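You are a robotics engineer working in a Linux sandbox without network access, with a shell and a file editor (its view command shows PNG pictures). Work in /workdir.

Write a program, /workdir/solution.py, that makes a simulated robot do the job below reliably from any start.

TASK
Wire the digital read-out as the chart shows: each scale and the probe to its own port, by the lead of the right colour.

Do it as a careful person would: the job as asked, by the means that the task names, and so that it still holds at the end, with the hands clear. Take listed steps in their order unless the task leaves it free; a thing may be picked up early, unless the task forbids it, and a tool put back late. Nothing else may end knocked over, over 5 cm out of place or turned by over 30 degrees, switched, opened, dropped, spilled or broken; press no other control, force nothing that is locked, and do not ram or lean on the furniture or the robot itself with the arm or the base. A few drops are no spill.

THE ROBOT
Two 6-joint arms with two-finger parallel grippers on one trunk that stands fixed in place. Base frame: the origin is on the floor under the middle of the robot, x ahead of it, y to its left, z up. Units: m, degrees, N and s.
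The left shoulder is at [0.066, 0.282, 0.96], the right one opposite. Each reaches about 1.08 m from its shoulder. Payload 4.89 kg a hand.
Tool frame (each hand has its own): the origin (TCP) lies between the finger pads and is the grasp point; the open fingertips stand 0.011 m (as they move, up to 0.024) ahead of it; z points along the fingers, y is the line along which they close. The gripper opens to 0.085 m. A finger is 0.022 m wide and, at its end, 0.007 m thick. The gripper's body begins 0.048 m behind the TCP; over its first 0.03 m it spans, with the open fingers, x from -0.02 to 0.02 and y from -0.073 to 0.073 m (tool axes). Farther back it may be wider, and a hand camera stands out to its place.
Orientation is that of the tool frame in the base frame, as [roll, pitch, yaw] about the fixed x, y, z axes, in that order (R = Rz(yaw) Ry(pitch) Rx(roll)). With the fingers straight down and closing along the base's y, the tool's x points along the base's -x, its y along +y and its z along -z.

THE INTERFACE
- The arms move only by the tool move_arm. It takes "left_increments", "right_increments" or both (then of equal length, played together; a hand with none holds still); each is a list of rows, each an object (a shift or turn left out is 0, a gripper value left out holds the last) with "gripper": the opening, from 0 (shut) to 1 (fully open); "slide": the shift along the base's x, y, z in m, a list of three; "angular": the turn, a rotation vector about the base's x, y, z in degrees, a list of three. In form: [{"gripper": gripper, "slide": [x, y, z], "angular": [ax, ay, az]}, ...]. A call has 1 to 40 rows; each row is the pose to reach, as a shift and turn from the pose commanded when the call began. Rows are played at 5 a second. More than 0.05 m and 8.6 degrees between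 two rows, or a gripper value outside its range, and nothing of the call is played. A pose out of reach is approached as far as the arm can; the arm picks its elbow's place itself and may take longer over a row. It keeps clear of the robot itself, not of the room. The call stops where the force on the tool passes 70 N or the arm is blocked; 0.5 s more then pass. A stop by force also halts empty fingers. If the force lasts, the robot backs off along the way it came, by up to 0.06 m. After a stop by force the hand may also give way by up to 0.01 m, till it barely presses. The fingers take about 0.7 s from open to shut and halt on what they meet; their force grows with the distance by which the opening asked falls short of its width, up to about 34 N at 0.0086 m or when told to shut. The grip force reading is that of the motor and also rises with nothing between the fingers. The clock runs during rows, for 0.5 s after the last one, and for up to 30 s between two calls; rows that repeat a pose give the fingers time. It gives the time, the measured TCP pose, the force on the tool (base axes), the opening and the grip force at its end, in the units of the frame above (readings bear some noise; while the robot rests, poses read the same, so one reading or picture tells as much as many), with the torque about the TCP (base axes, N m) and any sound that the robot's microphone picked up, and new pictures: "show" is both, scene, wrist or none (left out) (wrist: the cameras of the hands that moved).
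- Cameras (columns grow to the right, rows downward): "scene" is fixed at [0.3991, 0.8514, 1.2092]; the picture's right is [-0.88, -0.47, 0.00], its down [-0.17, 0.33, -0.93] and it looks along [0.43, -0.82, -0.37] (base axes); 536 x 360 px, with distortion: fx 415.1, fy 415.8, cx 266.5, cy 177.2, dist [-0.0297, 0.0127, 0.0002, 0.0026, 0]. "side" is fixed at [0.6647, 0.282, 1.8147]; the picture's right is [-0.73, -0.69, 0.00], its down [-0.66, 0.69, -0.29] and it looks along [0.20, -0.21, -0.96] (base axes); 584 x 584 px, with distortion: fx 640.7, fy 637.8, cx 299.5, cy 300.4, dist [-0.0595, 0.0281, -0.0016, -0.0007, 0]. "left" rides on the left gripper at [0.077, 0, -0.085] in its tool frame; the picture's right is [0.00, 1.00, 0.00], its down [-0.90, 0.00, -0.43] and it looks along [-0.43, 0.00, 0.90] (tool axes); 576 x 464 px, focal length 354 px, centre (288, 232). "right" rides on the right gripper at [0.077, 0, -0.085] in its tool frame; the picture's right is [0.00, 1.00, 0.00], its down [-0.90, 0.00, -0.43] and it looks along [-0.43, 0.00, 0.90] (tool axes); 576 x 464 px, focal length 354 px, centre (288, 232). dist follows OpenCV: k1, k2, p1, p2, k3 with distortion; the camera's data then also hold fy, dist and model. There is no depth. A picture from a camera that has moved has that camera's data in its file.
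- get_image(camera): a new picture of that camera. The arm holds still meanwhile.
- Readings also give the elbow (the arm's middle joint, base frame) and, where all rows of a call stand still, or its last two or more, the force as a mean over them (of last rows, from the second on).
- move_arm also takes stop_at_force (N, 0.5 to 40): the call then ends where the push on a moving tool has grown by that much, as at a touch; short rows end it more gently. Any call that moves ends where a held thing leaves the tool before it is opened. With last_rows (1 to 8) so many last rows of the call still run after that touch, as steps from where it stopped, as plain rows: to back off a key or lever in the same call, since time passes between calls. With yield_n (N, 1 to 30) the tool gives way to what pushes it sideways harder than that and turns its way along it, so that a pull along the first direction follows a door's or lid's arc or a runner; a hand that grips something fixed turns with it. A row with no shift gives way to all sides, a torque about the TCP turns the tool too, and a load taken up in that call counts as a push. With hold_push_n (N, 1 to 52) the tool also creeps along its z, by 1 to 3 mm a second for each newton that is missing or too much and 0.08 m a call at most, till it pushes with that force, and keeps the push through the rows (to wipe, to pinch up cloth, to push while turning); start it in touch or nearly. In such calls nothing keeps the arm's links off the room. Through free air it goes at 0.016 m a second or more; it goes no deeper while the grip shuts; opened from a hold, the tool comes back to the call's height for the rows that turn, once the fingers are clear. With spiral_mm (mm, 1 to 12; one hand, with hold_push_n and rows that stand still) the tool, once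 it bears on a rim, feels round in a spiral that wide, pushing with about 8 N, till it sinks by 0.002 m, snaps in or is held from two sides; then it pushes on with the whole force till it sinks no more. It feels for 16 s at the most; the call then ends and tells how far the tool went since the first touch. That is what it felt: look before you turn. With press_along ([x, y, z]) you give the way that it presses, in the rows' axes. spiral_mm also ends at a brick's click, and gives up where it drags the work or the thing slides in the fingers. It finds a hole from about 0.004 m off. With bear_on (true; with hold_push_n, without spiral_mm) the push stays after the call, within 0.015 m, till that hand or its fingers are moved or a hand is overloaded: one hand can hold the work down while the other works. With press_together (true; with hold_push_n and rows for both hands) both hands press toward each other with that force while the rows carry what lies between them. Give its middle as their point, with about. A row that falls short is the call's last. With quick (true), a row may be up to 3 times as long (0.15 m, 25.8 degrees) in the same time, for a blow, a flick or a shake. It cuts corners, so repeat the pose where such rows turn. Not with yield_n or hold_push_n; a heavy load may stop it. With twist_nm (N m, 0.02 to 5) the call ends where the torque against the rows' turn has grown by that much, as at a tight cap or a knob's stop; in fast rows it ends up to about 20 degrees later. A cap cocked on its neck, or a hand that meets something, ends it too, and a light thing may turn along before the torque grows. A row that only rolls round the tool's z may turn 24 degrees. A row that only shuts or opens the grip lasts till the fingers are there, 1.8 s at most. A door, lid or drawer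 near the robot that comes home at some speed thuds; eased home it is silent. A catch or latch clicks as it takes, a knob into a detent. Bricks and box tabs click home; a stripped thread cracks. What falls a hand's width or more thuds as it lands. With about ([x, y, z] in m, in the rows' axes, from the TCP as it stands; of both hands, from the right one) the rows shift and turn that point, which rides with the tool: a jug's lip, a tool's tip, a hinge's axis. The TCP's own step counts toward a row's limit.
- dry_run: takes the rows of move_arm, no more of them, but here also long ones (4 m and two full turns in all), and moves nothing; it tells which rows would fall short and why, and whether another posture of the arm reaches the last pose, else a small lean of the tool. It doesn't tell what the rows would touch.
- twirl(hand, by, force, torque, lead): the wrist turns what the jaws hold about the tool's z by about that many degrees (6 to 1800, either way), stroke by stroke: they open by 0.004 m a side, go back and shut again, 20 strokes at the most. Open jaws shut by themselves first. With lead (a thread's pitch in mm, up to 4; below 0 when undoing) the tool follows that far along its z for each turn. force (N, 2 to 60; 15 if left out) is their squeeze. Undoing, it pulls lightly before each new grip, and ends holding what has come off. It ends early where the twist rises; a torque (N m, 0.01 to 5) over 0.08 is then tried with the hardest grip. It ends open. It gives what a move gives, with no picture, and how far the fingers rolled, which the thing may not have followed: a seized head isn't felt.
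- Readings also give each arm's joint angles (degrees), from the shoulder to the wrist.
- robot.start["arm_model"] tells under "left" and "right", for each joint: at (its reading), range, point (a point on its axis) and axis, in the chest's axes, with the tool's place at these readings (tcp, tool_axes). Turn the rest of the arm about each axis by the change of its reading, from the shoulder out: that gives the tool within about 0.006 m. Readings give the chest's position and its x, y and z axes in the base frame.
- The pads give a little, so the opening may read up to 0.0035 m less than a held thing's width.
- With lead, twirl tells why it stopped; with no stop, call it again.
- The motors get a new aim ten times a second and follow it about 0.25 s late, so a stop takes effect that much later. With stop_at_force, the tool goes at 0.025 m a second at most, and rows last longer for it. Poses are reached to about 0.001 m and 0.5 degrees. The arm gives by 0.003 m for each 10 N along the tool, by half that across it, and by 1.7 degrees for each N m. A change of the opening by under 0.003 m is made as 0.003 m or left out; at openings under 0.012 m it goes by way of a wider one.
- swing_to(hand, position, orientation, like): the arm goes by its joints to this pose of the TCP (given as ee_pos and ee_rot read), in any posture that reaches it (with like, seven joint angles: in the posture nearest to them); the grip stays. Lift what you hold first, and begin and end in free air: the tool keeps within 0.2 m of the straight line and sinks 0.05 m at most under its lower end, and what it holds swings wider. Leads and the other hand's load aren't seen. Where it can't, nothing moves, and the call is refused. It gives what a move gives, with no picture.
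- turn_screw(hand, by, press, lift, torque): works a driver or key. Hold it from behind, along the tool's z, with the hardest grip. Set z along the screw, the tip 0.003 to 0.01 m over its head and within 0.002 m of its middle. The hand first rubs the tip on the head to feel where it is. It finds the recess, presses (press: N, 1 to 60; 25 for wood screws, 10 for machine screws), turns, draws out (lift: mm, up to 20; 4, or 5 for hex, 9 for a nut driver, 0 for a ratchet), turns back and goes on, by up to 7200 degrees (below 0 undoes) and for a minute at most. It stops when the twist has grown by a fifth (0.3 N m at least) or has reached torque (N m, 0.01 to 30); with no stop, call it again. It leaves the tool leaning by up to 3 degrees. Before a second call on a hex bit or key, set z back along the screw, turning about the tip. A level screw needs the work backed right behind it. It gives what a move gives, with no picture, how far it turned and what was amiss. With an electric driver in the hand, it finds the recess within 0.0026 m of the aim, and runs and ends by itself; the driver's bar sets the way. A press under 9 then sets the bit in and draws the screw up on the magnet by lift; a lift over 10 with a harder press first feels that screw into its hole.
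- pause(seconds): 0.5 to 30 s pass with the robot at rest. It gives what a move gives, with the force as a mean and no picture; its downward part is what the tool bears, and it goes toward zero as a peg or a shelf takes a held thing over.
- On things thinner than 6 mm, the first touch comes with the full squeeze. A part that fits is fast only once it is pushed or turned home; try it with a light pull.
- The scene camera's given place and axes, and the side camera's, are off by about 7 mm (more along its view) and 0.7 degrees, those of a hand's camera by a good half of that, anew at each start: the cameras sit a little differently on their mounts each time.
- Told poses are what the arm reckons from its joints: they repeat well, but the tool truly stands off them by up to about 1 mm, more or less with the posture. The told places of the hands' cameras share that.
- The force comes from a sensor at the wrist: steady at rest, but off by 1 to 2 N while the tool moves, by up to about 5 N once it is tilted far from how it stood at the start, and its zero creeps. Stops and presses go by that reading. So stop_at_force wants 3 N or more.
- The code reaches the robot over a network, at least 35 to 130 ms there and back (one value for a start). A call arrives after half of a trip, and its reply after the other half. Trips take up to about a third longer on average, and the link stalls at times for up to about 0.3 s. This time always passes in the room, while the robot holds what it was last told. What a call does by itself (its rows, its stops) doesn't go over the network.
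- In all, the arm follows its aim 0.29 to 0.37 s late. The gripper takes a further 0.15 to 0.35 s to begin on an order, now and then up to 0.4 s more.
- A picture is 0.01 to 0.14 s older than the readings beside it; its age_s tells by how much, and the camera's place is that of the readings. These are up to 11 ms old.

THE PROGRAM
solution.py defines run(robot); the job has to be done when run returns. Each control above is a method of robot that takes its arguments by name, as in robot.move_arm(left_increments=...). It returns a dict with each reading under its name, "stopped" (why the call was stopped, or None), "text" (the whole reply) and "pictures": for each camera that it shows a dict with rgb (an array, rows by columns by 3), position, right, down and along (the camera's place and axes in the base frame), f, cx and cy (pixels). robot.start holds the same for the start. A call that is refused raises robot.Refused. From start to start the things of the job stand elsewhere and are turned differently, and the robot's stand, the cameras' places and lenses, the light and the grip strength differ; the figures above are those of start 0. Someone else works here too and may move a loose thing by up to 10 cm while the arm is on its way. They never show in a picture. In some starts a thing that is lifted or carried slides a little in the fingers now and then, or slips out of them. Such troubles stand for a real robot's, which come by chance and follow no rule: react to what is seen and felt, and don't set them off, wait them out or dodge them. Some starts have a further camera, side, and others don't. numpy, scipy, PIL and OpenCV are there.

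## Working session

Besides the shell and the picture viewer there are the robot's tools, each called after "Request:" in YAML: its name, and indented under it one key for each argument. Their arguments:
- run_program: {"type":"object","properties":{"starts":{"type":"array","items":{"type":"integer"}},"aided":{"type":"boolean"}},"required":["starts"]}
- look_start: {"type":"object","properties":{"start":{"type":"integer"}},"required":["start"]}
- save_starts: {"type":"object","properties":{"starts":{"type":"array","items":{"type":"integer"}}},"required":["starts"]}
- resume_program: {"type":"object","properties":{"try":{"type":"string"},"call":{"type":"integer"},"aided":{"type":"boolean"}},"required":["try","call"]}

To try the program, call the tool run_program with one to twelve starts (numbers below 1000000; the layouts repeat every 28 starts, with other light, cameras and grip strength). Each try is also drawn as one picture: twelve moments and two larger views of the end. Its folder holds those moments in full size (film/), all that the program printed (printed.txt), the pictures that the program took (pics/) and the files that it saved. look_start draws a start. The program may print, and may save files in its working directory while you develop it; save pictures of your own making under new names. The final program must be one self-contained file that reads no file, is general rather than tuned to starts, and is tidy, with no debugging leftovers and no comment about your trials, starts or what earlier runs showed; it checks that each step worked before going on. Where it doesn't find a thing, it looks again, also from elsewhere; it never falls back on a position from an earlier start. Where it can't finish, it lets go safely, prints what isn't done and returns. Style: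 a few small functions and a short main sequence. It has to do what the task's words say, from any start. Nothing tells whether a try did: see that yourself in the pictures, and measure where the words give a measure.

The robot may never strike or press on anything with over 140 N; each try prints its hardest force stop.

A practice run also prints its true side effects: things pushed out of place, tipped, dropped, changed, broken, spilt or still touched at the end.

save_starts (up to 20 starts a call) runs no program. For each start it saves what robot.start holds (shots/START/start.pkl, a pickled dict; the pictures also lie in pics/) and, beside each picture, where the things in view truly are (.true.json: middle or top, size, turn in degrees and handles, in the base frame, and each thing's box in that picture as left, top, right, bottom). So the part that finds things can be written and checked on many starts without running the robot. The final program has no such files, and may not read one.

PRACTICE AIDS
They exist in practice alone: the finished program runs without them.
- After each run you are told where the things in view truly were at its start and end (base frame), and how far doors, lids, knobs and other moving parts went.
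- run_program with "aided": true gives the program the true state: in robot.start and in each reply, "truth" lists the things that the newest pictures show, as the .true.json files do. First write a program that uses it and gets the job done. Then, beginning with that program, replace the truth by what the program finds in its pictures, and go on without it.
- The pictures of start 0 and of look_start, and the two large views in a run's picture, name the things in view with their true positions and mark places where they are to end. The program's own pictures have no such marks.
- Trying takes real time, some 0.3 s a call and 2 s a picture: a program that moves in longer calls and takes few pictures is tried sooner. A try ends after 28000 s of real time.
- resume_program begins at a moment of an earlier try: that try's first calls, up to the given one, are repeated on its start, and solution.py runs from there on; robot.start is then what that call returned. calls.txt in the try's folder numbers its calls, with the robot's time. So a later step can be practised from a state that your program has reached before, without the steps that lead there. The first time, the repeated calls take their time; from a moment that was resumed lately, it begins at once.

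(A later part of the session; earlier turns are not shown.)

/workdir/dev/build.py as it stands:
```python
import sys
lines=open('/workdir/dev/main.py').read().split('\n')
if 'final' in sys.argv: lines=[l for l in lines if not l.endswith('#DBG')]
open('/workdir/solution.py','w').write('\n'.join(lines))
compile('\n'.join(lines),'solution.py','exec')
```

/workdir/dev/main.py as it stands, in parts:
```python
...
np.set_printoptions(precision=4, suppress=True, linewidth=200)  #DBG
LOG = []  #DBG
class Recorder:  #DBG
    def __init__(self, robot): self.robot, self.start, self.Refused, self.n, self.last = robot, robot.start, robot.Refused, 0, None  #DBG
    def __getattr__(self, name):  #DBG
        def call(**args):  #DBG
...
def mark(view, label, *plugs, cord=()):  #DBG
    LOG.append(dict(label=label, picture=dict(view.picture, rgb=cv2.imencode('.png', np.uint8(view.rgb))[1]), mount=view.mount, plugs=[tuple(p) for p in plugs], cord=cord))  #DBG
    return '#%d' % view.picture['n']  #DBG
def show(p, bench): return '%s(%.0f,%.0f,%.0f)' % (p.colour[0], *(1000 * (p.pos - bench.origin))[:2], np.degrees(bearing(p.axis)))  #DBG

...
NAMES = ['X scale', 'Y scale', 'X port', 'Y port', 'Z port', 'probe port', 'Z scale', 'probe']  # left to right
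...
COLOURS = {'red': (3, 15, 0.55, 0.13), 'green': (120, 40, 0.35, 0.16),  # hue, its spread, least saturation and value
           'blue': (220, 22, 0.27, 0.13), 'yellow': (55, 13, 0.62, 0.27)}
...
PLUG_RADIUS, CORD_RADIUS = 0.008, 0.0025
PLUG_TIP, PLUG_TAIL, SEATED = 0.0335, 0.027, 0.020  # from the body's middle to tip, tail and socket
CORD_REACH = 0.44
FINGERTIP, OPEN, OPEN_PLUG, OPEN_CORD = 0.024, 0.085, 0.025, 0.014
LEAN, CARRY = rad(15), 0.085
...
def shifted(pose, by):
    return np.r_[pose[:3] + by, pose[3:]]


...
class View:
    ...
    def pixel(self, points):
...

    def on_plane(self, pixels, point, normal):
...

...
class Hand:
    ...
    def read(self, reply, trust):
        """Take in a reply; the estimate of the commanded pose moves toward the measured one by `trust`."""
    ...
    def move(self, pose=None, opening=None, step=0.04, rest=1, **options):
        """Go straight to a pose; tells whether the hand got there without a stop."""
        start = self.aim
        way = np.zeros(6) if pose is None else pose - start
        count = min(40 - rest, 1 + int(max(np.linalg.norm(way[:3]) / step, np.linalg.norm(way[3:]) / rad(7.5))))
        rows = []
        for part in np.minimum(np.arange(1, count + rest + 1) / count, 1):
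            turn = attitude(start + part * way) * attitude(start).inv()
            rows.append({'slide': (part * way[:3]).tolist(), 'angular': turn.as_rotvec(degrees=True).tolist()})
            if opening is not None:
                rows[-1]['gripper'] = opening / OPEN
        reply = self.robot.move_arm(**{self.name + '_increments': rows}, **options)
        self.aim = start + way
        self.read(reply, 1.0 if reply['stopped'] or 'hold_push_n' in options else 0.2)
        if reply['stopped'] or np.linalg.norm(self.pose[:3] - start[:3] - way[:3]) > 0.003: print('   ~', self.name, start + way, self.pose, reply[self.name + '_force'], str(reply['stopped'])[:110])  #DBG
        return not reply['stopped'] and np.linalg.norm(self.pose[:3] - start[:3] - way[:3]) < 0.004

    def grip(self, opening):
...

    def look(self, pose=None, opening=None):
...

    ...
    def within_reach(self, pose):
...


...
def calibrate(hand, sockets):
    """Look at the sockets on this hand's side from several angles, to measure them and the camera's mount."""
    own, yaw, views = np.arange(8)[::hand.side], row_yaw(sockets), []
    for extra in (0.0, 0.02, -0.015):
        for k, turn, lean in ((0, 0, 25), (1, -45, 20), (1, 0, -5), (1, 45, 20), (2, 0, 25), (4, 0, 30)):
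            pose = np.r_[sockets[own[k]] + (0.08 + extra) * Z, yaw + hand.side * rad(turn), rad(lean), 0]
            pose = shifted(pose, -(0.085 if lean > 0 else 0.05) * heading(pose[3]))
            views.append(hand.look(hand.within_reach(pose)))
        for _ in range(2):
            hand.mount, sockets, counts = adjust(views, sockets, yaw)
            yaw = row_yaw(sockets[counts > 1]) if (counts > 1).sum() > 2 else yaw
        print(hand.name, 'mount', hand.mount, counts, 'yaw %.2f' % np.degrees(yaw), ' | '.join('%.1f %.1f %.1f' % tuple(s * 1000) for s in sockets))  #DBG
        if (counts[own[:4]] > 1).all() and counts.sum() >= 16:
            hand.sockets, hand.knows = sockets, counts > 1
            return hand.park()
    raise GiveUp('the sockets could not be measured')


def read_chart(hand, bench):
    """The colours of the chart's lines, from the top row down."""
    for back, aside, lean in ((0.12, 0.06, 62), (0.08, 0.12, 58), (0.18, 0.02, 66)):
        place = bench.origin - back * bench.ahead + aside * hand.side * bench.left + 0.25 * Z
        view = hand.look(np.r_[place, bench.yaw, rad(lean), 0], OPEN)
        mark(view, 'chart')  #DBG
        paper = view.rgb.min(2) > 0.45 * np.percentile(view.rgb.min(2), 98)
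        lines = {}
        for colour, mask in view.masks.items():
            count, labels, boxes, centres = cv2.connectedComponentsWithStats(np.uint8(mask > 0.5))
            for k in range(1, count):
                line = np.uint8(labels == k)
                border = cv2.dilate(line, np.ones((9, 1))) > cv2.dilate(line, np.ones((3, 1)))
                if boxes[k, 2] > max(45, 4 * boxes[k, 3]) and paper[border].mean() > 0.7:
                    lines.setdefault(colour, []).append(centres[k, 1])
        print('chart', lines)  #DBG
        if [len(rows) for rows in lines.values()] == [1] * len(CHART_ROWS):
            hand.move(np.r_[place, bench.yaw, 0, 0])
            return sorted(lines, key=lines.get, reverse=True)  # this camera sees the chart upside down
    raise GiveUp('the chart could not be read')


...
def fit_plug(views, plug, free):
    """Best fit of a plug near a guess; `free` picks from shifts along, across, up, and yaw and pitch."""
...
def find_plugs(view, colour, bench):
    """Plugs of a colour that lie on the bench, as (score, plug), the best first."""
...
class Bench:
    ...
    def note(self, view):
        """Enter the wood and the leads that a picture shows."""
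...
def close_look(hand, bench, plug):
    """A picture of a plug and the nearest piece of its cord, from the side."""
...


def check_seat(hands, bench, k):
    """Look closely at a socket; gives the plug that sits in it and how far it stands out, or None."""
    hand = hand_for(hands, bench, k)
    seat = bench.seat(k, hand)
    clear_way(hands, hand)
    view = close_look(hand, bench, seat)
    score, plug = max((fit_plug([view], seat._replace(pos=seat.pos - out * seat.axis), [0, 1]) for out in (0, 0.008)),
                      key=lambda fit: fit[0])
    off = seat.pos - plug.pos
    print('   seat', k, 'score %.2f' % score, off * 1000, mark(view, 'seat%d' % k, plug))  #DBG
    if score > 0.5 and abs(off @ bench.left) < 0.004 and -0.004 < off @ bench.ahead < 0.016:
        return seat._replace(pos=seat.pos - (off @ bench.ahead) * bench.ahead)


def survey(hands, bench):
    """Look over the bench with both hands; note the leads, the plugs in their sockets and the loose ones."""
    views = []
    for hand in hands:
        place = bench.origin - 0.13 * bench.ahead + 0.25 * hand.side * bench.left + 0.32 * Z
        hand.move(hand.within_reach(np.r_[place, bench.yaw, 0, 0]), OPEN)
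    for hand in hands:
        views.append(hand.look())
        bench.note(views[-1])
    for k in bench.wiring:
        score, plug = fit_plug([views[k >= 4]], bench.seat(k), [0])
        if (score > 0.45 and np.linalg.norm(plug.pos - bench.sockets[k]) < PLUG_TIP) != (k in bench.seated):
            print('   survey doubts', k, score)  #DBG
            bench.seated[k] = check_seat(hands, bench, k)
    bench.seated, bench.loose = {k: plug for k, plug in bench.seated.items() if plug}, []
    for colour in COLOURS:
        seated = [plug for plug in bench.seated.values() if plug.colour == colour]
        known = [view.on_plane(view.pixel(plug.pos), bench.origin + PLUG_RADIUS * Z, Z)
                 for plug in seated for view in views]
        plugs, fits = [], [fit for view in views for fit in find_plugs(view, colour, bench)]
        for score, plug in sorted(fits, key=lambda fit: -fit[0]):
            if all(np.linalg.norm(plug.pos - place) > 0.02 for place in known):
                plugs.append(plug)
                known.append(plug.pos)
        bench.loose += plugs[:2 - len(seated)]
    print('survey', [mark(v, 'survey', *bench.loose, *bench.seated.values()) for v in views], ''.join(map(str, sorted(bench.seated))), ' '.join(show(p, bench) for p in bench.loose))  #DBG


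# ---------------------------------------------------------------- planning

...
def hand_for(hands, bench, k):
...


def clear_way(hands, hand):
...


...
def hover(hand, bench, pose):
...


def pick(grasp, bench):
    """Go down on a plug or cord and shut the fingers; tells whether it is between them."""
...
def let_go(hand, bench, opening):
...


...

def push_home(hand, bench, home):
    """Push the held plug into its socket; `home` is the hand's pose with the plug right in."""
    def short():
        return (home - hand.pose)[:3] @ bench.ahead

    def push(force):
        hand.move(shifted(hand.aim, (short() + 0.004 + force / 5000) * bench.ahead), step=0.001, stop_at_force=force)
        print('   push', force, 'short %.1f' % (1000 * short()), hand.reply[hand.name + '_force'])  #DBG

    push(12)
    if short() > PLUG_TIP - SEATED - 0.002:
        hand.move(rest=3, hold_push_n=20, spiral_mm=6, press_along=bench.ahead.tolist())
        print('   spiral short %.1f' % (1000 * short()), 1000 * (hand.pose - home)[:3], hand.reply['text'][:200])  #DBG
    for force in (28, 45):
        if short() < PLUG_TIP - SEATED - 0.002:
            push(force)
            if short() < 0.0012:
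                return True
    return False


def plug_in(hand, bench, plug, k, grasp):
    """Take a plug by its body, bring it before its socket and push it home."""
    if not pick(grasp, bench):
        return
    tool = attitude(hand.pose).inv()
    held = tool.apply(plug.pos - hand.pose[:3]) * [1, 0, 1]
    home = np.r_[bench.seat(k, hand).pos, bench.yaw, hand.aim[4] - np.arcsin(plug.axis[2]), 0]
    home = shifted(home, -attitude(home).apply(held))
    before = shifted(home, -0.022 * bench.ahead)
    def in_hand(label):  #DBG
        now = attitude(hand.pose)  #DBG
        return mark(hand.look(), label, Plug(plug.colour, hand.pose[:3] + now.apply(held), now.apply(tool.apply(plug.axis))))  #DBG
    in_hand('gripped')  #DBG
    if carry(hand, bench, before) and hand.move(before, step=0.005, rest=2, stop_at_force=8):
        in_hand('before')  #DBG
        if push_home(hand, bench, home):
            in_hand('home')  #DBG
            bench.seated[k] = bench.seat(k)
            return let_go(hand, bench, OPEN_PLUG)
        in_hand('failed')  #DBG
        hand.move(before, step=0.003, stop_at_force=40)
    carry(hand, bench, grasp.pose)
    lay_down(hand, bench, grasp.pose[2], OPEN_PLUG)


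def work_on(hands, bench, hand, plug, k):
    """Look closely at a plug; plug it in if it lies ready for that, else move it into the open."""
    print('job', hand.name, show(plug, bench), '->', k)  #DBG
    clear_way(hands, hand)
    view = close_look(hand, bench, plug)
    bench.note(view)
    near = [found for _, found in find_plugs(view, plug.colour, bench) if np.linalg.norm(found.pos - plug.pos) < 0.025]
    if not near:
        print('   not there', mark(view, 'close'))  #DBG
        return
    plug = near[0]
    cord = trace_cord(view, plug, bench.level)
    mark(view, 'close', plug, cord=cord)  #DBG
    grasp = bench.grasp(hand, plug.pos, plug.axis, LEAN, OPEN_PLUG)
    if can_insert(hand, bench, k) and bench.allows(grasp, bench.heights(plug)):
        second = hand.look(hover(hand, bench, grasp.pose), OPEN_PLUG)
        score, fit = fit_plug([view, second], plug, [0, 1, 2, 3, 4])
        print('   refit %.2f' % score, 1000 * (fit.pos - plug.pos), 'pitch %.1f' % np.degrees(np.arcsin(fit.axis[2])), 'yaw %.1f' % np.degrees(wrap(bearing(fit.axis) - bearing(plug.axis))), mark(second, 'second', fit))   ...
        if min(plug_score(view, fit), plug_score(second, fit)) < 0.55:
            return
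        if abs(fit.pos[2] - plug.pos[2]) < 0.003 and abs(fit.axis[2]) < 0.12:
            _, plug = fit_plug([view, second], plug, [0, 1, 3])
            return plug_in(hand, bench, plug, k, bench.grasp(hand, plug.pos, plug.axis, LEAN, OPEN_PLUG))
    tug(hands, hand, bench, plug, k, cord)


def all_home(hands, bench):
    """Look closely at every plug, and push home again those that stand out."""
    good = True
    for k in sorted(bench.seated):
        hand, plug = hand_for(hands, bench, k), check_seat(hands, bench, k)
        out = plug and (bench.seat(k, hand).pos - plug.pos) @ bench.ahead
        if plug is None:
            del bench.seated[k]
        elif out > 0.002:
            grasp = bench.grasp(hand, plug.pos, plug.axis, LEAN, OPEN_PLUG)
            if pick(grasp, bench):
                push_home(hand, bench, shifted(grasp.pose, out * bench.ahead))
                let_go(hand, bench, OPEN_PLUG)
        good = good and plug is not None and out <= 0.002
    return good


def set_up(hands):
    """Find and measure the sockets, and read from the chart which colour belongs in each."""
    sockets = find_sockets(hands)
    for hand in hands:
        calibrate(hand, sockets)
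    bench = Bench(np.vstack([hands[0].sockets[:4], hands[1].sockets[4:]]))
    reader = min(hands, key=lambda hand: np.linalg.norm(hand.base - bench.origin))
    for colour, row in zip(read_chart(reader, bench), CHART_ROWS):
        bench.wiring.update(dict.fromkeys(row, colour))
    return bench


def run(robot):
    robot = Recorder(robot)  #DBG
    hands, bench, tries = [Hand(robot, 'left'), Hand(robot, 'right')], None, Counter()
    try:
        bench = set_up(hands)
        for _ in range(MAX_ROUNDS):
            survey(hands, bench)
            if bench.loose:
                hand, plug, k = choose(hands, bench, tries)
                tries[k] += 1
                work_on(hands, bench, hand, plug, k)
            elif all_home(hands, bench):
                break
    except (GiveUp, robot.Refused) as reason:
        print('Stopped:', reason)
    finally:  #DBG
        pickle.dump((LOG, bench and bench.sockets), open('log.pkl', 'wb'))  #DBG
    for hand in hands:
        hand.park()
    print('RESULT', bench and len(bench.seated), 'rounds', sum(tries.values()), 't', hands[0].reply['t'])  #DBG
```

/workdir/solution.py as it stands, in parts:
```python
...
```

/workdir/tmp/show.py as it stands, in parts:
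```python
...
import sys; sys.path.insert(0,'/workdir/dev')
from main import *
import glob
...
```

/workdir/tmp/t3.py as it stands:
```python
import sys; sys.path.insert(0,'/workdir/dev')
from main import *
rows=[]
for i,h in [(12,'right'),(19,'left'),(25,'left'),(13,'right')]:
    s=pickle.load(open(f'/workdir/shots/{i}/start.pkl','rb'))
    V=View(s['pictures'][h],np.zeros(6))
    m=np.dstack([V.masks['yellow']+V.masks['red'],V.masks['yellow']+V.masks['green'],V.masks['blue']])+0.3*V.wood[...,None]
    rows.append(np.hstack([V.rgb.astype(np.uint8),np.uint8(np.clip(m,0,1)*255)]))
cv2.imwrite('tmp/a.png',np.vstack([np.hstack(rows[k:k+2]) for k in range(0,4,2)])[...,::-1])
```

Request:
resume_program:
  try: "007_start0"
  call: 81
  aided: true

```text
start 0: the program crashed; ended at 170 s after 25 calls; force stops 0; side effects: dro blue lead a is still touched; picture: runs/009_start0/film.png
truly, at the start (base frame, m): red lead middle [0.807, 0.221, 0.744]; red plug middle [0.864, 0.468, 0.748], turned -5.0 degrees; red plug middle [0.655, 0.027, 0.748], turned 127.0 degrees; green lead middle [0.702, -0.028, 0.743]; green plug middle [0.68, 0.23, 0.748], turned 8.0 degrees; green plug middle [0.724, -0.286, 0.748], turned -176.0 degrees; blue lead middle [0.863, 0.135, 0.744]; blue plug middle [0.812, 0.383, 0.748], turned 21.0 degrees; blue plug middle [0.863, -0.123, 0.748], turned -178.0 degrees; yellow lead middle [0.799, 0.049, 0.743]; yellow plug middle [0.757, 0.305, 0.748], turned -171.0 degrees; yellow plug middle [0.842, -0.207, 0.748], turned 10.0 degrees
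truly, at the end (base frame, m): red lead middle [0.807, 0.221, 0.744]; red plug middle [0.864, 0.468, 0.748], turned -6.0 degrees; red plug middle [0.655, 0.027, 0.748], turned 127.0 degrees; green lead middle [0.702, -0.028, 0.743]; green plug middle [0.68, 0.23, 0.748], turned 5.0 degrees; green plug middle [0.724, -0.286, 0.748], turned -175.0 degrees; blue lead middle [0.83, -0.018, 0.755]; blue plug middle [0.88, 0.054, 0.774], turned -90.0 degrees; blue plug middle [0.86, -0.229, 0.748], turned 164.0 degrees; yellow lead middle [0.799, 0.049, 0.743]; yellow plug middle [0.757, 0.305, 0.748], turned -171.0 degrees; yellow plug middle [0.841, -0.207, 0.748], turned 9.0 degrees; wiring chart middle [1.215, 0.088, 0.888], turned -90.0 degrees
[-14.   -0.1   0.3] [180.0, 14.9, 179.9] [0.5, -0.2, 0.4] [0.04, 0.06, 0.0]  []
[-13.    0.2   0.8] [180.0, 14.9, 179.9] [-1.0, 1.1, 0.9] [0.03, 0.01, 0.04]  []
[-12.7   0.4   0.9] [-179.9, 14.9, 179.8] [-1.8, -0.2, 0.4] [-0.02, 0.04, -0.03]  []
[-11.4   0.1   0.9] [180.0, 14.7, 179.9] [-4.6, 0.1, 0.2] [0.03, 0.16, 0.02]  []
[-10.9   0.1   1. ] [180.0, 14.7, 179.9] [-6.4, 0.8, 0.6] [-0.03, 0.18, 0.02]  []
[-10.5   0.1   1.1] [180.0, 14.6, 179.9] [-7.3, 0.6, 0.7] [0.04, 0.21, 0.04]  []
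[-8.4  0.4  0.8] [180.0, 14.7, 179.9] [-5.5, 0.3, 0.8] [0.0, 0.14, 0.01]  []
[-7.9  0.4  0.8] [180.0, 14.7, 179.9] [-7.5, 0.4, 1.5] [0.06, 0.13, 0.03]  []
[-7.4  0.3  0.9] [180.0, 14.6, 179.8] [-9.1, 0.1, 2.0] [0.02, 0.17, 0.01]  []
[-6.8  0.   1.1] [179.9, 14.3, 179.9] [-13.0, 1.4, 1.0] [0.02, 0.23, 0.05]  []
[-6.4  0.1  1.2] [179.9, 14.2, 179.9] [-16.8, 1.0, 1.1] [0.07, 0.24, 0.07]  []
[-6.3  0.1  1.2] [179.9, 14.1, 179.8] [-17.3, 1.5, 1.1] [0.02, 0.27, 0.04]  []
[-5.8  0.   1.2] [179.9, 14.0, 179.9] [-20.5, 2.8, 2.0] [0.03, 0.35, 0.07]  []
[-5.4  0.   1.3] [179.9, 13.9, 179.9] [-23.5, 2.2, 2.7] [0.07, 0.36, 0.07]  []
[-5.3  0.1  1.4] [179.9, 13.7, 179.8] [-26.4, 1.8, 1.5] [0.05, 0.35, 0.04]  []
[-5.4  0.3  1.5] [179.9, 13.5, 179.7] [-28.0, 1.1, 1.9] [0.06, 0.48, 0.02]  []
[-1.5  0.2  0.9] [179.9, 13.9, 179.8] [-21.2, 0.0, -2.4] [0.05, 0.28, 0.04]  []
[-1.5  0.3  0.9] [180.0, 13.9, 179.7] [-25.6, -0.2, -0.1] [0.03, 0.23, 0.03]  []
[-1.4  0.2  0.9] [179.9, 13.7, 179.8] [-29.6, 1.4, 0.5] [0.03, 0.33, 0.06]  []
[-1.3  0.2  0.9] [179.9, 13.5, 179.7] [-32.2, 1.2, 1.0] [0.01, 0.4, 0.04]  []
[-1.   0.2  0.9] [179.9, 13.2, 179.8] [-35.3, 2.1, 0.0] [0.06, 0.5, 0.08]  []
[-0.5  0.1  0.7] [179.9, 13.1, 179.7] [-36.1, 1.1, -0.3] [0.06, 0.56, 0.07]  []
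[0.  0.  0.2] [179.9, 13.1, 179.8] [-36.4, 1.2, -0.2] [0.05, 0.58, 0.09]  []
[0.5 0.1 0. ] [179.9, 12.7, 179.7] [-38.9, 0.6, -0.7] [0.05, 0.73, 0.09]  []
[[0.88, 0.054, 0.774], [0.86, -0.229, 0.748]]
Traceback (most recent call last):
  File "solution.py", line 15, in run
    f=np.array(r['left_force'])
               ~^^^^^^^^^^^^^^
KeyError: 'left_force'
```

```bash
cd /workdir && python - <<'EOF'
s=open('dev/main.py').read()
a=s.index("def survey(hands, bench):"); b=s.index("# ---------------------------------------------------------------- planning")
s=s[:a]+'''def loose_plugs(views, bench, colour):
    """The best sightings of a lead's plugs, as many as it has ends that are in no socket."""
    seated = [plug for plug in bench.seated.values() if plug.colour == colour]
    known = [view.on_plane(view.pixel(plug.pos), bench.origin + PLUG_RADIUS * Z, Z) for plug in seated for view in views]
    plugs, fits = [], [fit for view in views for fit in find_plugs(view, colour, bench)]
    for _, plug in sorted(fits, key=lambda fit: -fit[0]):
        if all(np.linalg.norm(plug.pos - place) > 0.02 for place in known):
            plugs.append(plug)
            known.append(plug.pos)
    return plugs[:2 - len(seated)]


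def survey(hands, bench):
    """Look over the bench with both hands, from more places if need be, and note the leads and their plugs."""
    views = []
    for back, aside in ((0.145, 0.25), (0.07, 0.19), (0.2, 0.42)):
        for hand in hands:
            place = bench.origin - back * bench.ahead + aside * hand.side * bench.left + 0.34 * Z
            hand.move(hand.within_reach(np.r_[place, bench.yaw, 0, 0]), OPEN)
        for hand in hands:
            views.append(hand.look())
            bench.note(views[-1])
        for k in bench.wiring:
            score, plug = fit_plug([views[k >= 4]], bench.seat(k), [0])
            looks_seated = score > 0.45 and np.linalg.norm(plug.pos - bench.sockets[k]) < PLUG_TIP
            if looks_seated != (k in bench.seated) and len(views) == 2:
                print('   survey doubts', k, score)  #DBG
                secure(hands, bench, k)
        bench.loose = [plug for colour in COLOURS for plug in loose_plugs(views, bench, colour)]
        print('survey', *[mark(v, 'survey', *bench.loose, *bench.seated.values()) for v in views[-2:]], ''.join(map(str, sorted(bench.seated))), ' '.join(show(p, bench) for p in bench.loose))  #DBG
        if len(bench.loose) + len(bench.seated) == len(NAMES):
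            return


'''+s[b:]

a=s.index("def check_seat(hands, bench, k):"); b=s.index("def loose_plugs")
s=s[:a]+'''def stand_out(hand, bench, k):
    """Look closely at a socket; how far its plug stands out from home, or None if it holds no plug."""
    seat = bench.seat(k, hand)
    view = close_look(hand, bench, seat)
    score, plug = max((fit_plug([view], seat._replace(pos=seat.pos - out * seat.axis), [0, 1]) for out in (0, 0.008)),
                      key=lambda fit: fit[0])
    off = seat.pos - plug.pos
    print('   seat', k, 'score %.2f' % score, (off * 1000).round(1), mark(view, 'seat%d' % k, plug))  #DBG
    if score > 0.5 and abs(off @ bench.left) < 0.004 and -0.004 < off @ bench.ahead < 0.014:
        return off @ bench.ahead


'''+s[b:]

a=s.index("def push_home("); b=s.index("def plug_in(")
s=s[:a]+'''def push_home(hand, bench, home):
    """Push the held plug into its socket; `home` is the hand's pose with the plug right in."""
    def short():
        return (home - hand.pose)[:3] @ bench.ahead

    def push(force):
        hand.move(shifted(hand.aim, (short() + 0.002 + force / 3500) * bench.ahead), step=0.001, stop_at_force=force)
        print('   push', force, 'short %.1f' % (1000 * short()), hand.reply[hand.name + '_force'], '' if hand.reply['stopped'] else 'NOSTOP')  #DBG

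    push(12)
    if short() > PLUG_TIP - SEATED - 0.002:
        hand.move(rest=3, hold_push_n=20, spiral_mm=6, press_along=bench.ahead.tolist())
        print('   SPIRAL short %.1f' % (1000 * short()), 1000 * (hand.pose - home)[:3], hand.reply['text'][:200])  #DBG
    if short() > PLUG_TIP - SEATED - 0.002:
        return False
    push(30)
    if short() > 0.0025:
        push(40)
    return True


def press_on_shoulder(hand, bench, plug):
    """Press a plug that stands out of its socket home, with the fingers behind its body."""
    grasp = bench.grasp(hand, plug.pos - 0.03 * plug.axis, plug.axis, LEAN, OPEN_PLUG)
    hand.move(hover(hand, bench, grasp.pose), OPEN_PLUG)
    if hand.move(grasp.pose, step=0.004, stop_at_force=6):
        hand.grip(0.009)
        hand.move(shifted(grasp.pose, 0.03 * bench.ahead), step=0.001, stop_at_force=40)
        print('   SHOULDER', 1000 * (hand.pose - grasp.pose)[:3], hand.width)  #DBG
    let_go(hand, bench, OPEN_PLUG)


def secure(hands, bench, k):
    """See whether a socket holds its plug, and press that home if it stands out; tells whether it is home."""
    hand = hand_for(hands, bench, k)
    clear_way(hands, hand)
    seat, out = bench.seat(k, hand), stand_out(hand, bench, k)
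    if out is not None and out > HOME:
        press_on_shoulder(hand, bench, seat._replace(pos=seat.pos - out * seat.axis))
        out = stand_out(hand, bench, k)
    bench.seated.pop(k, None)
    if out is not None:
        bench.seated[k] = seat
    return out is not None and out <= HOME


'''+s[b:]
s=s.replace('''def plug_in(hand, bench, plug, k, grasp):''','''def plug_in(hands, bench, plug, k, grasp):''')
s=s.replace('''    if not pick(grasp, bench):
        return
    tool =''','''    hand = grasp.hand
    if not pick(grasp, bench):
        return
    tool =''')
s=s.replace('''            bench.seated[k] = bench.seat(k)
            return let_go(hand, bench, OPEN_PLUG)
''','''            let_go(hand, bench, OPEN_PLUG)
            return secure(hands, bench, k)
''')
s=s.replace("return plug_in(hand, bench, plug, k,","return plug_in(hands, bench, plug, k,")
a=s.index("def all_home("); b=s.index("def set_up(")
s=s[:a]+s[b:]
s=s.replace("elif all_home(hands, bench):","elif all([secure(hands, bench, k) for k in range(len(NAMES))]):")
s=s.replace("CORD_REACH = 0.44\n","CORD_REACH, HOME = 0.44, 0.0025\n")
s=s.replace("""        if reply['stopped'] or np.linalg.norm(self.pose[:3] - start[:3] - way[:3]) > 0.003: print('   ~', self.name, start + way, self.pose, reply[self.name + '_force'], str(reply['stopped'])[:110])  #DBG""",
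"""        if step > 0.001 and (reply['stopped'] or np.linalg.norm(self.pose[:3] - start[:3] - way[:3]) > 0.003): print('   ~', self.robot.n, self.name, (start + way).round(3), self.pose.round(3), reply[self.name + '_force'], str(reply['stopped'])[:90])  #DBG""")
s=s.replace('''        print(hand.name, 'mount', hand.mount, counts, 'yaw %.2f' % np.degrees(yaw), ' | '.join('%.1f %.1f %.1f' % tuple(s * 1000) for s in sockets))  #DBG
        if (counts[own[:4]] > 1).all() and counts.sum() >= 16:
''','''        if (counts[own[:4]] > 1).all() and counts.sum() >= 16:
            print(hand.name, 'mount', hand.mount, counts, 'yaw %.2f' % np.degrees(yaw), ' | '.join('%.1f %.1f %.1f' % tuple(s * 1000) for s in sockets[counts > 1]))  #DBG
''')
s=s.replace("        print('chart', lines)  #DBG\n","")
# keep the debug output out of the tool's reply
s=s.replace("LOG = []  #DBG\n","""LOG = []  #DBG
import builtins  #DBG
def print(*a): builtins.print(*a, file=open('trace.txt', 'a')); str(a[0]).startswith(('RESULT', 'Stopped', 'Not')) and builtins.print(*a)  #DBG
""")
open('dev/main.py','w').write(s)
EOF
sed -i 's/^from main import \*/from main import *; from builtins import print/' tmp/show.py tmp/t2.py tmp/t3.py
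python dev/build.py
```

```text
(no output)
```

Request:
run_program:
  starts: [0,1]
  aided: true

```text
start 0: the program ran to its end; ended at 830 s after 381 calls; force stops 0; side effects: none; picture: runs/010_start0/film.png
truly, at the start (base frame, m): red lead middle [0.807, 0.221, 0.744]; red plug middle [0.864, 0.468, 0.748], turned -5.0 degrees; red plug middle [0.655, 0.027, 0.748], turned 127.0 degrees; green lead middle [0.702, -0.028, 0.743]; green plug middle [0.68, 0.23, 0.748], turned 8.0 degrees; green plug middle [0.724, -0.286, 0.748], turned -176.0 degrees; blue lead middle [0.863, 0.135, 0.744]; blue plug middle [0.812, 0.383, 0.748], turned 21.0 degrees; blue plug middle [0.863, -0.123, 0.748], turned -178.0 degrees; yellow lead middle [0.799, 0.049, 0.743]; yellow plug middle [0.757, 0.305, 0.748], turned -171.0 degrees; yellow plug middle [0.842, -0.207, 0.748], turned 10.0 degrees
truly, at the end (base frame, m): red lead middle [0.813, 0.214, 0.765]; red plug middle [0.88, 0.404, 0.774], turned -93.0 degrees; red plug middle [0.88, 0.158, 0.774], turned -91.0 degrees; green lead middle [0.743, 0.205, 0.757]; green plug middle [0.88, 0.295, 0.774], turned -79.0 degrees; green plug middle [0.88, 0.106, 0.774], turned -93.0 degrees; blue lead middle [0.785, -0.002, 0.767]; blue plug middle [0.88, 0.054, 0.774], turned -90.0 degrees; blue plug middle [0.88, -0.135, 0.774], turned -89.0 degrees; yellow lead middle [0.807, -0.054, 0.765]; yellow plug middle [0.88, 0.003, 0.774], turned -60.0 degrees; yellow plug middle [0.88, -0.244, 0.774], turned -92.0 degrees
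RESULT 8 rounds 12 t 827.0

start 1: the program ran to its end; ended at 1102 s after 521 calls; force stops 0; side effects: none; picture: runs/010_start1/film.png
truly, at the start (base frame, m): red lead middle [0.775, 0.029, 0.743]; red plug middle [0.804, 0.287, 0.748], turned 173.0 degrees; red plug middle [0.746, -0.228, 0.748], turned -6.0 degrees; green lead middle [0.678, -0.074, 0.748]; green plug middle [0.687, 0.184, 0.748], turned -178.0 degrees; green plug middle [0.661, -0.333, 0.748], turned -3.0 degrees; blue lead middle [0.796, -0.103, 0.743]; blue plug middle [0.779, 0.156, 0.748], turned -166.0 degrees; blue plug middle [0.813, -0.361, 0.748], turned 4.0 degrees; yellow lead middle [0.666, -0.061, 0.743]; yellow plug middle [0.616, 0.185, 0.748], turned -4.0 degrees; yellow plug middle [0.747, -0.303, 0.748], turned 12.0 degrees
truly, at the end (base frame, m): red lead middle [0.677, 0.186, 0.753]; red plug middle [0.83, 0.305, 0.774], turned -92.0 degrees; red plug middle [0.753, -0.007, 0.748], turned 51.0 degrees; green lead middle [0.711, 0.05, 0.751]; green plug middle [0.83, 0.195, 0.774], turned 87.0 degrees; green plug middle [0.643, -0.155, 0.748], turned -47.0 degrees; blue lead middle [0.693, -0.141, 0.752]; blue plug middle [0.83, -0.046, 0.773], turned 82.0 degrees; blue plug middle [0.83, -0.235, 0.774], turned -95.0 degrees; yellow lead middle [0.702, -0.216, 0.759]; yellow plug middle [0.83, -0.098, 0.774], turned -60.0 degrees; yellow plug middle [0.83, -0.345, 0.774], turned 110.0 degrees
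RESULT 6 rounds 24 t 1099.3
```

```bash
cd /workdir; cut -c1-190 runs/010_start0/trace.txt | grep -v "^survey" | head -90
```

```text
left mount [-0.001   0.0023 -0.0068  0.0043  0.0035  0.0036] [4 8 5 3 3 3 0 0] yaw 0.01 892.5 405.2 774.0 | 892.9 295.1 773.8 | 892.8 158.1 774.0 | 892.5 106.2 774.1 | 892.7 54.2 774.0 | 892
right mount [-0.0016 -0.0024 -0.0066 -0.001  -0.012  -0.0006] [0 0 2 3 3 5 8 6] yaw 0.05 892.3 157.8 773.4 | 892.1 105.7 773.7 | 892.0 53.9 773.8 | 892.3 1.8 773.6 | 892.5 -135.0 773.4 | 892
job left b(-76,295,118) -> 4
   refit 0.91 [ 0.0314 -0.0174 -0.5856] pitch -2.0 yaw -0.6 #72
   gripped 15.6 off [-0.4375 -0.0983  0.09  ] [-0.2, 0.1, 0.5] 33.7
   push 12 short 7.3 [-0.7, 0.3, 2.6] 
   push 30 short 1.4 [-0.2, 0.5, -0.1] 
   seat 4 score 0.86 [2.3 0.3 0. ] #90
job right b(-31,-301,-108) -> 6
   tug at 136 mm, by [-73. -29.] 0.0
   gripped 4.2 off [-0.0097 -0.4464  0.5192] [-0.3, -0.2, 0.4] 34.2
job right b(-53,-332,-79) -> 6
   tug at 181 mm, by [-27. -21.] 0.0
   gripped 4.6 off [ 0.5746 -0.0166  0.3192] [-0.7, 0.0, 0.6] 33.8
job right b(-62,-349,-66) -> 6
   refit 0.87 [ 0.349   0.1671 -1.3856] pitch -2.1 yaw 0.6 #135
   gripped 16.0 off [-0.2006 -0.043  -0.41  ] [0.1, -0.1, 0.4] 33.6
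   push 12 short 6.8 [-0.9, 0.7, 0.8] 
   push 30 short 2.1 [-4.2, -0.6, 2.5] 
   seat 6 score 0.84 [ 2.4 -0.   0. ] #153
job left y(-134,215,99) -> 5
   refit 0.93 [-0.2368 -0.1616  0.4601] pitch 1.1 yaw 0.8 #162
   gripped 16.0 off [ 0.4057 -0.2075 -0.21  ] [-0.7, 0.4, 0.2] 34.2
   push 12 short 2.1 [-0.6, 0.1, 0.4] 
   push 30 short 1.7 [-0.7, 0.7, -0.6] 
   seat 5 score 0.91 [2.  0.2 0. ] #180
job right y(-58,-328,-97) -> 7
   tug at 62 mm, by [-34.  -3.] 0.0
   gripped 3.0 off [ 0.1534  0.4086 -0.2808] [0.1, 0.0, 0.7] 34.3
job right y(-95,-329,-117) -> 7
   refit 0.91 [ 0.1264  0.2451 -0.2661] pitch -1.1 yaw -0.0 #207
   gripped 16.0 off [-0.3322  0.2935 -0.31  ] [-0.5, -0.2, -0.3] 33.4
   push 12 short 2.1 [-1.2, 0.3, 0.9] 
   push 30 short 1.6 [-1.0, 0.7, 0.0] 
   seat 7 score 0.90 [1.7 0.1 0. ] #225
job left r(-231,-114,-146) -> 2
   refit 0.92 [ 0.0561 -0.0851 -0.0905] pitch 0.2 yaw 0.2 #234
   gripped 16.0 off [-0.0518  0.1498 -0.61  ] [0.3, -0.3, 0.1] 34.0
   push 12 short 8.2 [0.2, -0.7, 0.0] 
   push 30 short 2.1 [-2.5, -0.4, 1.6] 
   seat 2 score 0.93 [2.4 0.6 0. ] #252
job left r(-17,304,73) -> 0
   tug at 127 mm, by [-62.   2.] 0.0
   gripped 3.4 off [0.0056 0.192  0.3192] [0.3, 0.5, 2.8] 34.1
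job left r(-78,306,68) -> 0
   refit 0.93 [ 0.1025  0.0229 -0.1344] pitch -0.1 yaw -0.2 #279
   gripped 16.0 off [-0.0679 -0.0477 -0.01  ] [-0.2, 0.5, 0.7] 33.7
   push 12 short 7.0 [1.6, -1.2, 0.1] 
   push 30 short 1.7 [-2.3, -1.0, -0.4] 
   seat 0 score 0.88 [2.  1.5 0. ] #297
job left g(-211,142,95) -> 1
   refit 0.93 [ 0.0842  0.2155 -0.403 ] pitch 2.1 yaw 0.7 #306
   gripped 16.0 off [-0.2016 -0.0703 -0.01  ] [-0.7, 0.5, 0.4] 33.8
   push 12 short 7.0 [-0.2, -0.1, -0.2] 
   push 30 short 1.2 [-2.2, -0.2, 1.0] 
   seat 1 score 0.89 [ 2.2 -0.3  0. ] #324
job left g(-183,-196,-89) -> 3
   refit 0.92 [-0.3341  0.2867  0.4171] pitch 0.5 yaw -0.6 #333
   gripped 16.0 off [-0.0003  0.0275 -0.21  ] [1.0, -0.5, 0.6] 33.8
   push 12 short 7.1 [0.5, -0.2, 0.6] 
   push 30 short 1.1 [-0.6, -0.1, -0.2] 
   seat 3 score 0.91 [1.6 0.4 0. ] #351
   seat 0 score 0.88 [2.1 1.6 0. ] #358
   seat 1 score 0.91 [2.  0.2 0. ] #361
   seat 2 score 0.93 [2.4 1.  0. ] #364
   seat 3 score 0.90 [1.7 0.1 0. ] #367
   seat 4 score 0.86 [ 2.  -0.2  0. ] #370
   seat 5 score 0.87 [ 2.1 -1.3  0. ] #373
   seat 6 score 0.85 [2.1 0.2 0. ] #376
   seat 7 score 0.85 [ 1.9 -1.3  0. ] #379
RESULT 8 rounds 12 t 827.0
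```

```bash
cd /workdir && cut -c1-170 runs/010_start1/trace.txt | grep -v "push 12\|gripped" | head -130
```

```text
left mount [-0.0033  0.0031  0.0059 -0.0019 -0.0031  0.0002] [4 8 5 3 3 3 0 0] yaw -0.08 842.8 305.0 773.7 | 842.4 195.1 774.2 | 842.4 58.2 774.0 | 842.3 6.2 774.1 | 842.
right mount [-0.0013  0.0009  0.0126  0.0016 -0.0012  0.001 ] [0 0 3 3 2 5 8 5] yaw 0.02 843.3 58.5 774.2 | 843.6 6.5 774.0 | 843.9 -45.6 773.8 | 843.6 -97.6 773.9 | 843.
survey #68 #69  r(-96,-199,-96) r(-40,297,83) g(-182,-304,-93) g(-156,196,90) b(-31,-331,-86) b(-64,166,93) y(-228,196,86) y(-98,-274,-78)
job right b(-31,-331,-86) -> 6
   tug at 52 mm, by [-49. -46.] 0.0
survey #86 #87  r(-95,-198,-96) r(-40,297,82) g(-182,-304,-93) g(-156,195,91) b(-78,-379,-87) b(-81,119,86) y(-230,197,87) y(-106,-276,-82)
job left r(-40,297,82) -> 0
   tug at 127 mm, by [-40.   9.] 0.0
survey #104 #105  r(-95,-190,-95) r(-56,301,68) g(-182,-303,-93) g(-156,196,92) b(-78,-379,-86) b(-81,119,86) y(-229,197,87) y(-106,-276,-82)
job right r(-95,-190,-95) -> 2
   no tug grasp 8
survey #111 #112  r(-95,-190,-95) r(-56,301,68) g(-182,-304,-93) g(-156,195,91) b(-77,-379,-86) b(-81,119,86) y(-230,197,87) y(-106,-276,-81)
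job left b(-81,119,86) -> 4
   refit 0.88 [ 0.0997  0.1524 -0.7619] pitch -0.0 yaw 0.2 #117
   push 30 short 1.1 [-4.4, 0.4, 0.7] 
   seat 4 score 0.88 [3.1 0.1 0. ] #135
   SHOULDER [ 2.9921  0.6876 -0.2716] 0.0084
   seat 4 score 0.88 [ 3.3 -0.2  0. ] #144
survey #147 #148 4 r(-84,269,72) r(-114,-213,-68) g(-185,-304,-93) g(-158,195,89) b(-77,-388,-89) y(-230,198,88) y(-107,-277,-78)
job right b(-77,-388,-89) -> 6
   refit 0.90 [ 0.2939 -0.1663 -0.9294] pitch 1.4 yaw -0.3 #153
   push 30 short 2.4 [-4.1, -1.3, 0.9] 
   seat 6 score 0.88 [2.5 0.2 0. ] #171
   SHOULDER [2.9447 0.3482 0.0284] 0.0079
   seat 6 score 0.89 [2.6 0.7 0. ] #180
survey #183 #184 46 r(-85,269,72) r(-114,-210,-72) g(-183,-294,-76) g(-155,194,82) y(-229,198,87) y(-106,-277,-77)
job left r(-85,269,72) -> 0
   refit 0.93 [-0.2687 -0.1922  0.3531] pitch -1.1 yaw -0.4 #189
   push 30 short 0.9 [-0.2, 0.6, -0.9] 
   seat 0 score 0.93 [2.4 0.2 0. ] #207
survey #210 #211 046 r(-135,-93,-84) g(-185,-295,-75) g(-156,194,80) y(-230,198,87) y(-106,-277,-77)
job right r(-135,-93,-84) -> 2
   tug at 82 mm, by [31. 15.] 0.0
survey #228 #229 046 r(-98,-79,-81) g(-185,-295,-75) g(-157,194,80) y(-230,198,87) y(-106,-277,-77)
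job right r(-98,-79,-81) -> 2
   refit 0.93 [-1.5096  0.646   3.8679] pitch -9.1 yaw 2.9 #234
   tug at 0 mm, by [-8. -1.] 0.0
survey #248 #249 046 r(-103,-79,-85) g(-185,-295,-75) g(-156,194,80) y(-230,198,87) y(-106,-277,-77)
job right r(-103,-79,-85) -> 2
   refit 0.92 [-1.0764  0.8946  3.0052] pitch -8.6 yaw 2.9 #254
   tug at 0 mm, by [-2.  0.] 0.0
survey #268 #269 046 r(-103,-79,-87) g(-185,-295,-75) g(-157,194,80) y(-230,197,87) y(-107,-277,-77)
job right r(-103,-79,-87) -> 2
   refit 0.92 [-1.1813  0.9156  3.4567] pitch -9.0 yaw 3.1 #274
   tug at 0 mm, by [-2.  0.] 0.0
survey #288 #289 046 r(-103,-80,-87) g(-185,-295,-75) g(-157,194,80) y(-230,198,87) y(-106,-277,-77)
job right r(-103,-80,-87) -> 2
   refit 0.93 [-0.9581  0.7186  2.5998] pitch -7.3 yaw 2.6 #294
   tug at 0 mm, by [-2.  0.] 0.0
survey #308 #309 046 r(-103,-79,-88) g(-185,-295,-75) g(-157,194,80) y(-230,198,87) y(-106,-277,-77)
job right r(-103,-79,-88) -> 2
   refit 0.92 [-1.096   0.7448  3.1238] pitch -10.0 yaw 3.6 #314
   tug at 0 mm, by [-2. -0.] 0.0
survey #328 #329 046 r(-103,-78,-88) g(-185,-295,-75) g(-157,195,80) y(-230,198,87) y(-106,-277,-77)
job right y(-106,-277,-77) -> 7
   refit 0.93 [ 0.1629 -0.1198 -0.3169] pitch 1.8 yaw -0.6 #334
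   push 30 short 2.0 [0.0, -0.6, 0.0] 
   seat 7 score 0.93 [2.6 0.2 0. ] #352
   SHOULDER [3.9703 0.235  0.2284] 0.0115
   seat 7 score 0.92 [ 2.7 -0.6  0. ] #361
survey #364 #365 0467 r(-104,-79,-83) g(-186,-295,-75) g(-157,194,79) y(-215,80,97)
job right y(-215,80,97) -> 5
   refit 0.93 [-0.3628 -0.6844  0.8683] pitch 0.1 yaw 0.4 #370
   push 30 short 1.3 [-1.4, -2.0, 0.1] 
   seat 5 score 0.93 [2.2 0.1 0. ] #388
survey #391 #392 04567 r(-102,-80,-79) g(-206,-316,-86) g(-175,181,83)
job right r(-102,-80,-79) -> 2
   refit 0.81 [ 0.9477 -8.1681 -0.1147] pitch -10.2 yaw 3.6 #397
   tug at 62 mm, by [-84.  27.] 35.0
   ~ 405 right [ 0.65  -0.004  0.766 -0.844  0.     0.   ] [ 0.65  -0.004  0.769 -0.845  0.002  0.002] [-0.5, -1.1, 1.8] stopped in row 18 (right hand): the force on the 
survey #411 #412 04567 r(-160,-36,-54) g(-204,-320,-89) g(-175,177,81)
job left g(-175,177,81) -> 1
   refit 0.92 [-0.3071 -0.1272  0.1476] pitch 0.2 yaw 0.4 #417
   push 30 short 1.1 [-4.3, -1.9, -0.2] 
   seat 1 score 0.91 [1.7 0.2 0. ] #435
survey #438 #439 014567 r(-167,8,-53) g(-204,-204,-96)
job right g(-204,-204,-96) -> 3
   tug at 147 mm, by [88. 53.] 0.0
survey #456 #457 014567 r(-121,36,-37) g(-192,-137,-118)
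job right g(-192,-137,-118) -> 3
   tug at 131 mm, by [ 38. -23.] 0.0
   ~ 468 right [ 0.732 -0.058  0.766  1.397  0.     0.   ] [ 0.733 -0.058  0.77   1.4    0.     0.002] [1.1, -0.6, 3.1] stopped in row 18 (right hand): the force on the t
survey #474 #475 014567 r(-99,17,-40) g(-189,-122,-153)
job right g(-189,-122,-153) -> 3
   tug at 98 mm, by [ 22. 132.] 0.0
   ~ 481 right [ 0.738 -0.091  0.764  1.049  0.     0.   ] [ 0.738 -0.09   0.77   1.049  0.002  0.   ] [0.0, -0.9, 2.5] stopped in row 9 (right hand): the force on the to
survey #487 #488 014567 r(-98,19,-40) g(-191,-130,-146)
job right g(-191,-130,-146) -> 3
   not there #491
survey #494 #495 014567 r(-98,18,-40) g(-191,-130,-146)
job right g(-191,-130,-146) -> 3
   not there #498
survey #501 #502 014567 r(-98,18,-40) g(-191,-130,-146)
job right g(-191,-130,-146) -> 3
   not there #505
survey #508 #509 014567 r(-98,18,-40) g(-191,-130,-146)
job right g(-191,-130,-146) -> 3
   not there #512
survey #515 #516 014567 r(-98,19,-40) g(-191,-130,-146)
job right g(-191,-130,-146) -> 3
   not there #519
RESULT 6 rounds 24 t 1099.3
```

View /workdir/runs/010_start0/film.png

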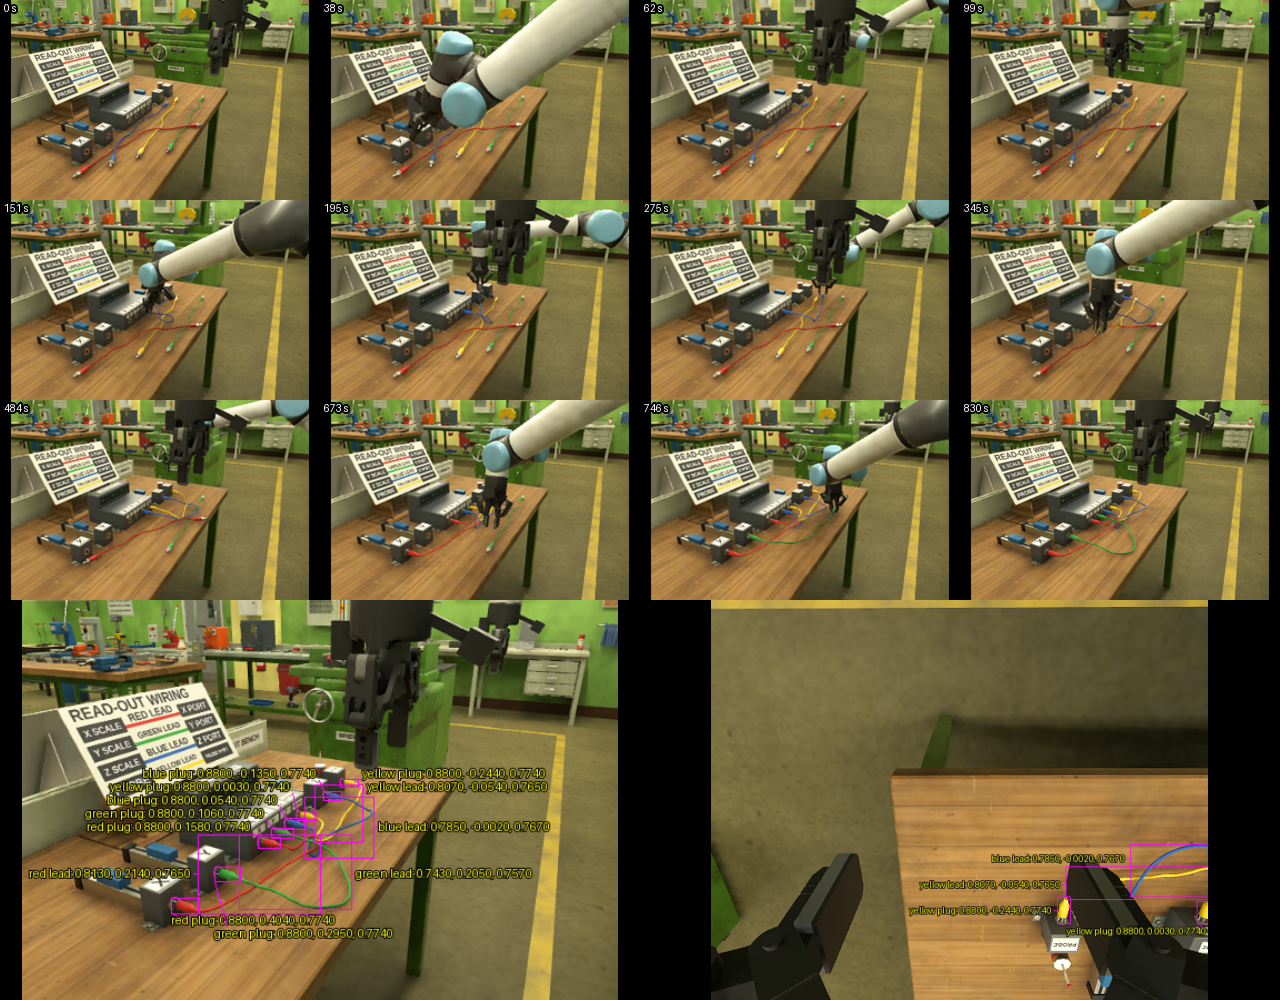

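```bash
cd /workdir && ls -la --time-style=full-iso runs/010_start0 runs/010_start1 | cut -c30-100 | grep -v "^$" | head -24; ls -la --time-style=full-iso runs/010_start0/pics | sed -n '4p;$p' | cut -c30-; python tmp/show.py 010_start1 4 0.85 108 215 232 234 252 395 397 443 461 478 487 488 491 392 412 439 457 475
```

```text
 4096 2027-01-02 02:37:36.763434903 +0000 .
 4096 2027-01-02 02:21:07.271387599 +0000 ..
 7944 1970-01-01 00:00:00.000000000 +0000 calls.txt
 4096 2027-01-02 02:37:36.735434901 +0000 film
12807 1970-01-01 00:00:00.000000000 +0000 film.png
96536 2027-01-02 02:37:17.503433982 +0000 log.pkl
12288 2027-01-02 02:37:17.443134277 +0000 pics
   27 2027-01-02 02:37:19.980455208 +0000 printed.txt
39713 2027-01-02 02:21:07.178479582 +0000 solution.py
 4747 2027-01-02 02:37:19.980455208 +0000 trace.txt
 4096 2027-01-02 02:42:40.459449421 +0000 .
 4096 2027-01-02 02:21:07.271387599 +0000 ..
10970 1970-01-01 00:00:00.000000000 +0000 calls.txt
 4096 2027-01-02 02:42:40.423449420 +0000 film
16308 1970-01-01 00:00:00.000000000 +0000 film.png
19018 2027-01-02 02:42:17.367448317 +0000 log.pkl
12288 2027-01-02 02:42:17.041239622 +0000 pics
   28 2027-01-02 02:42:19.629832829 +0000 printed.txt
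39713 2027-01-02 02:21:07.278163150 +0000 solution.py
 7418 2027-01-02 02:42:19.629832829 +0000 trace.txt
94 1970-01-01 00:00:00.000000000 +0000 000_left.json
13 1970-01-01 00:00:00.000000000 +0000 430_right.png
15
```

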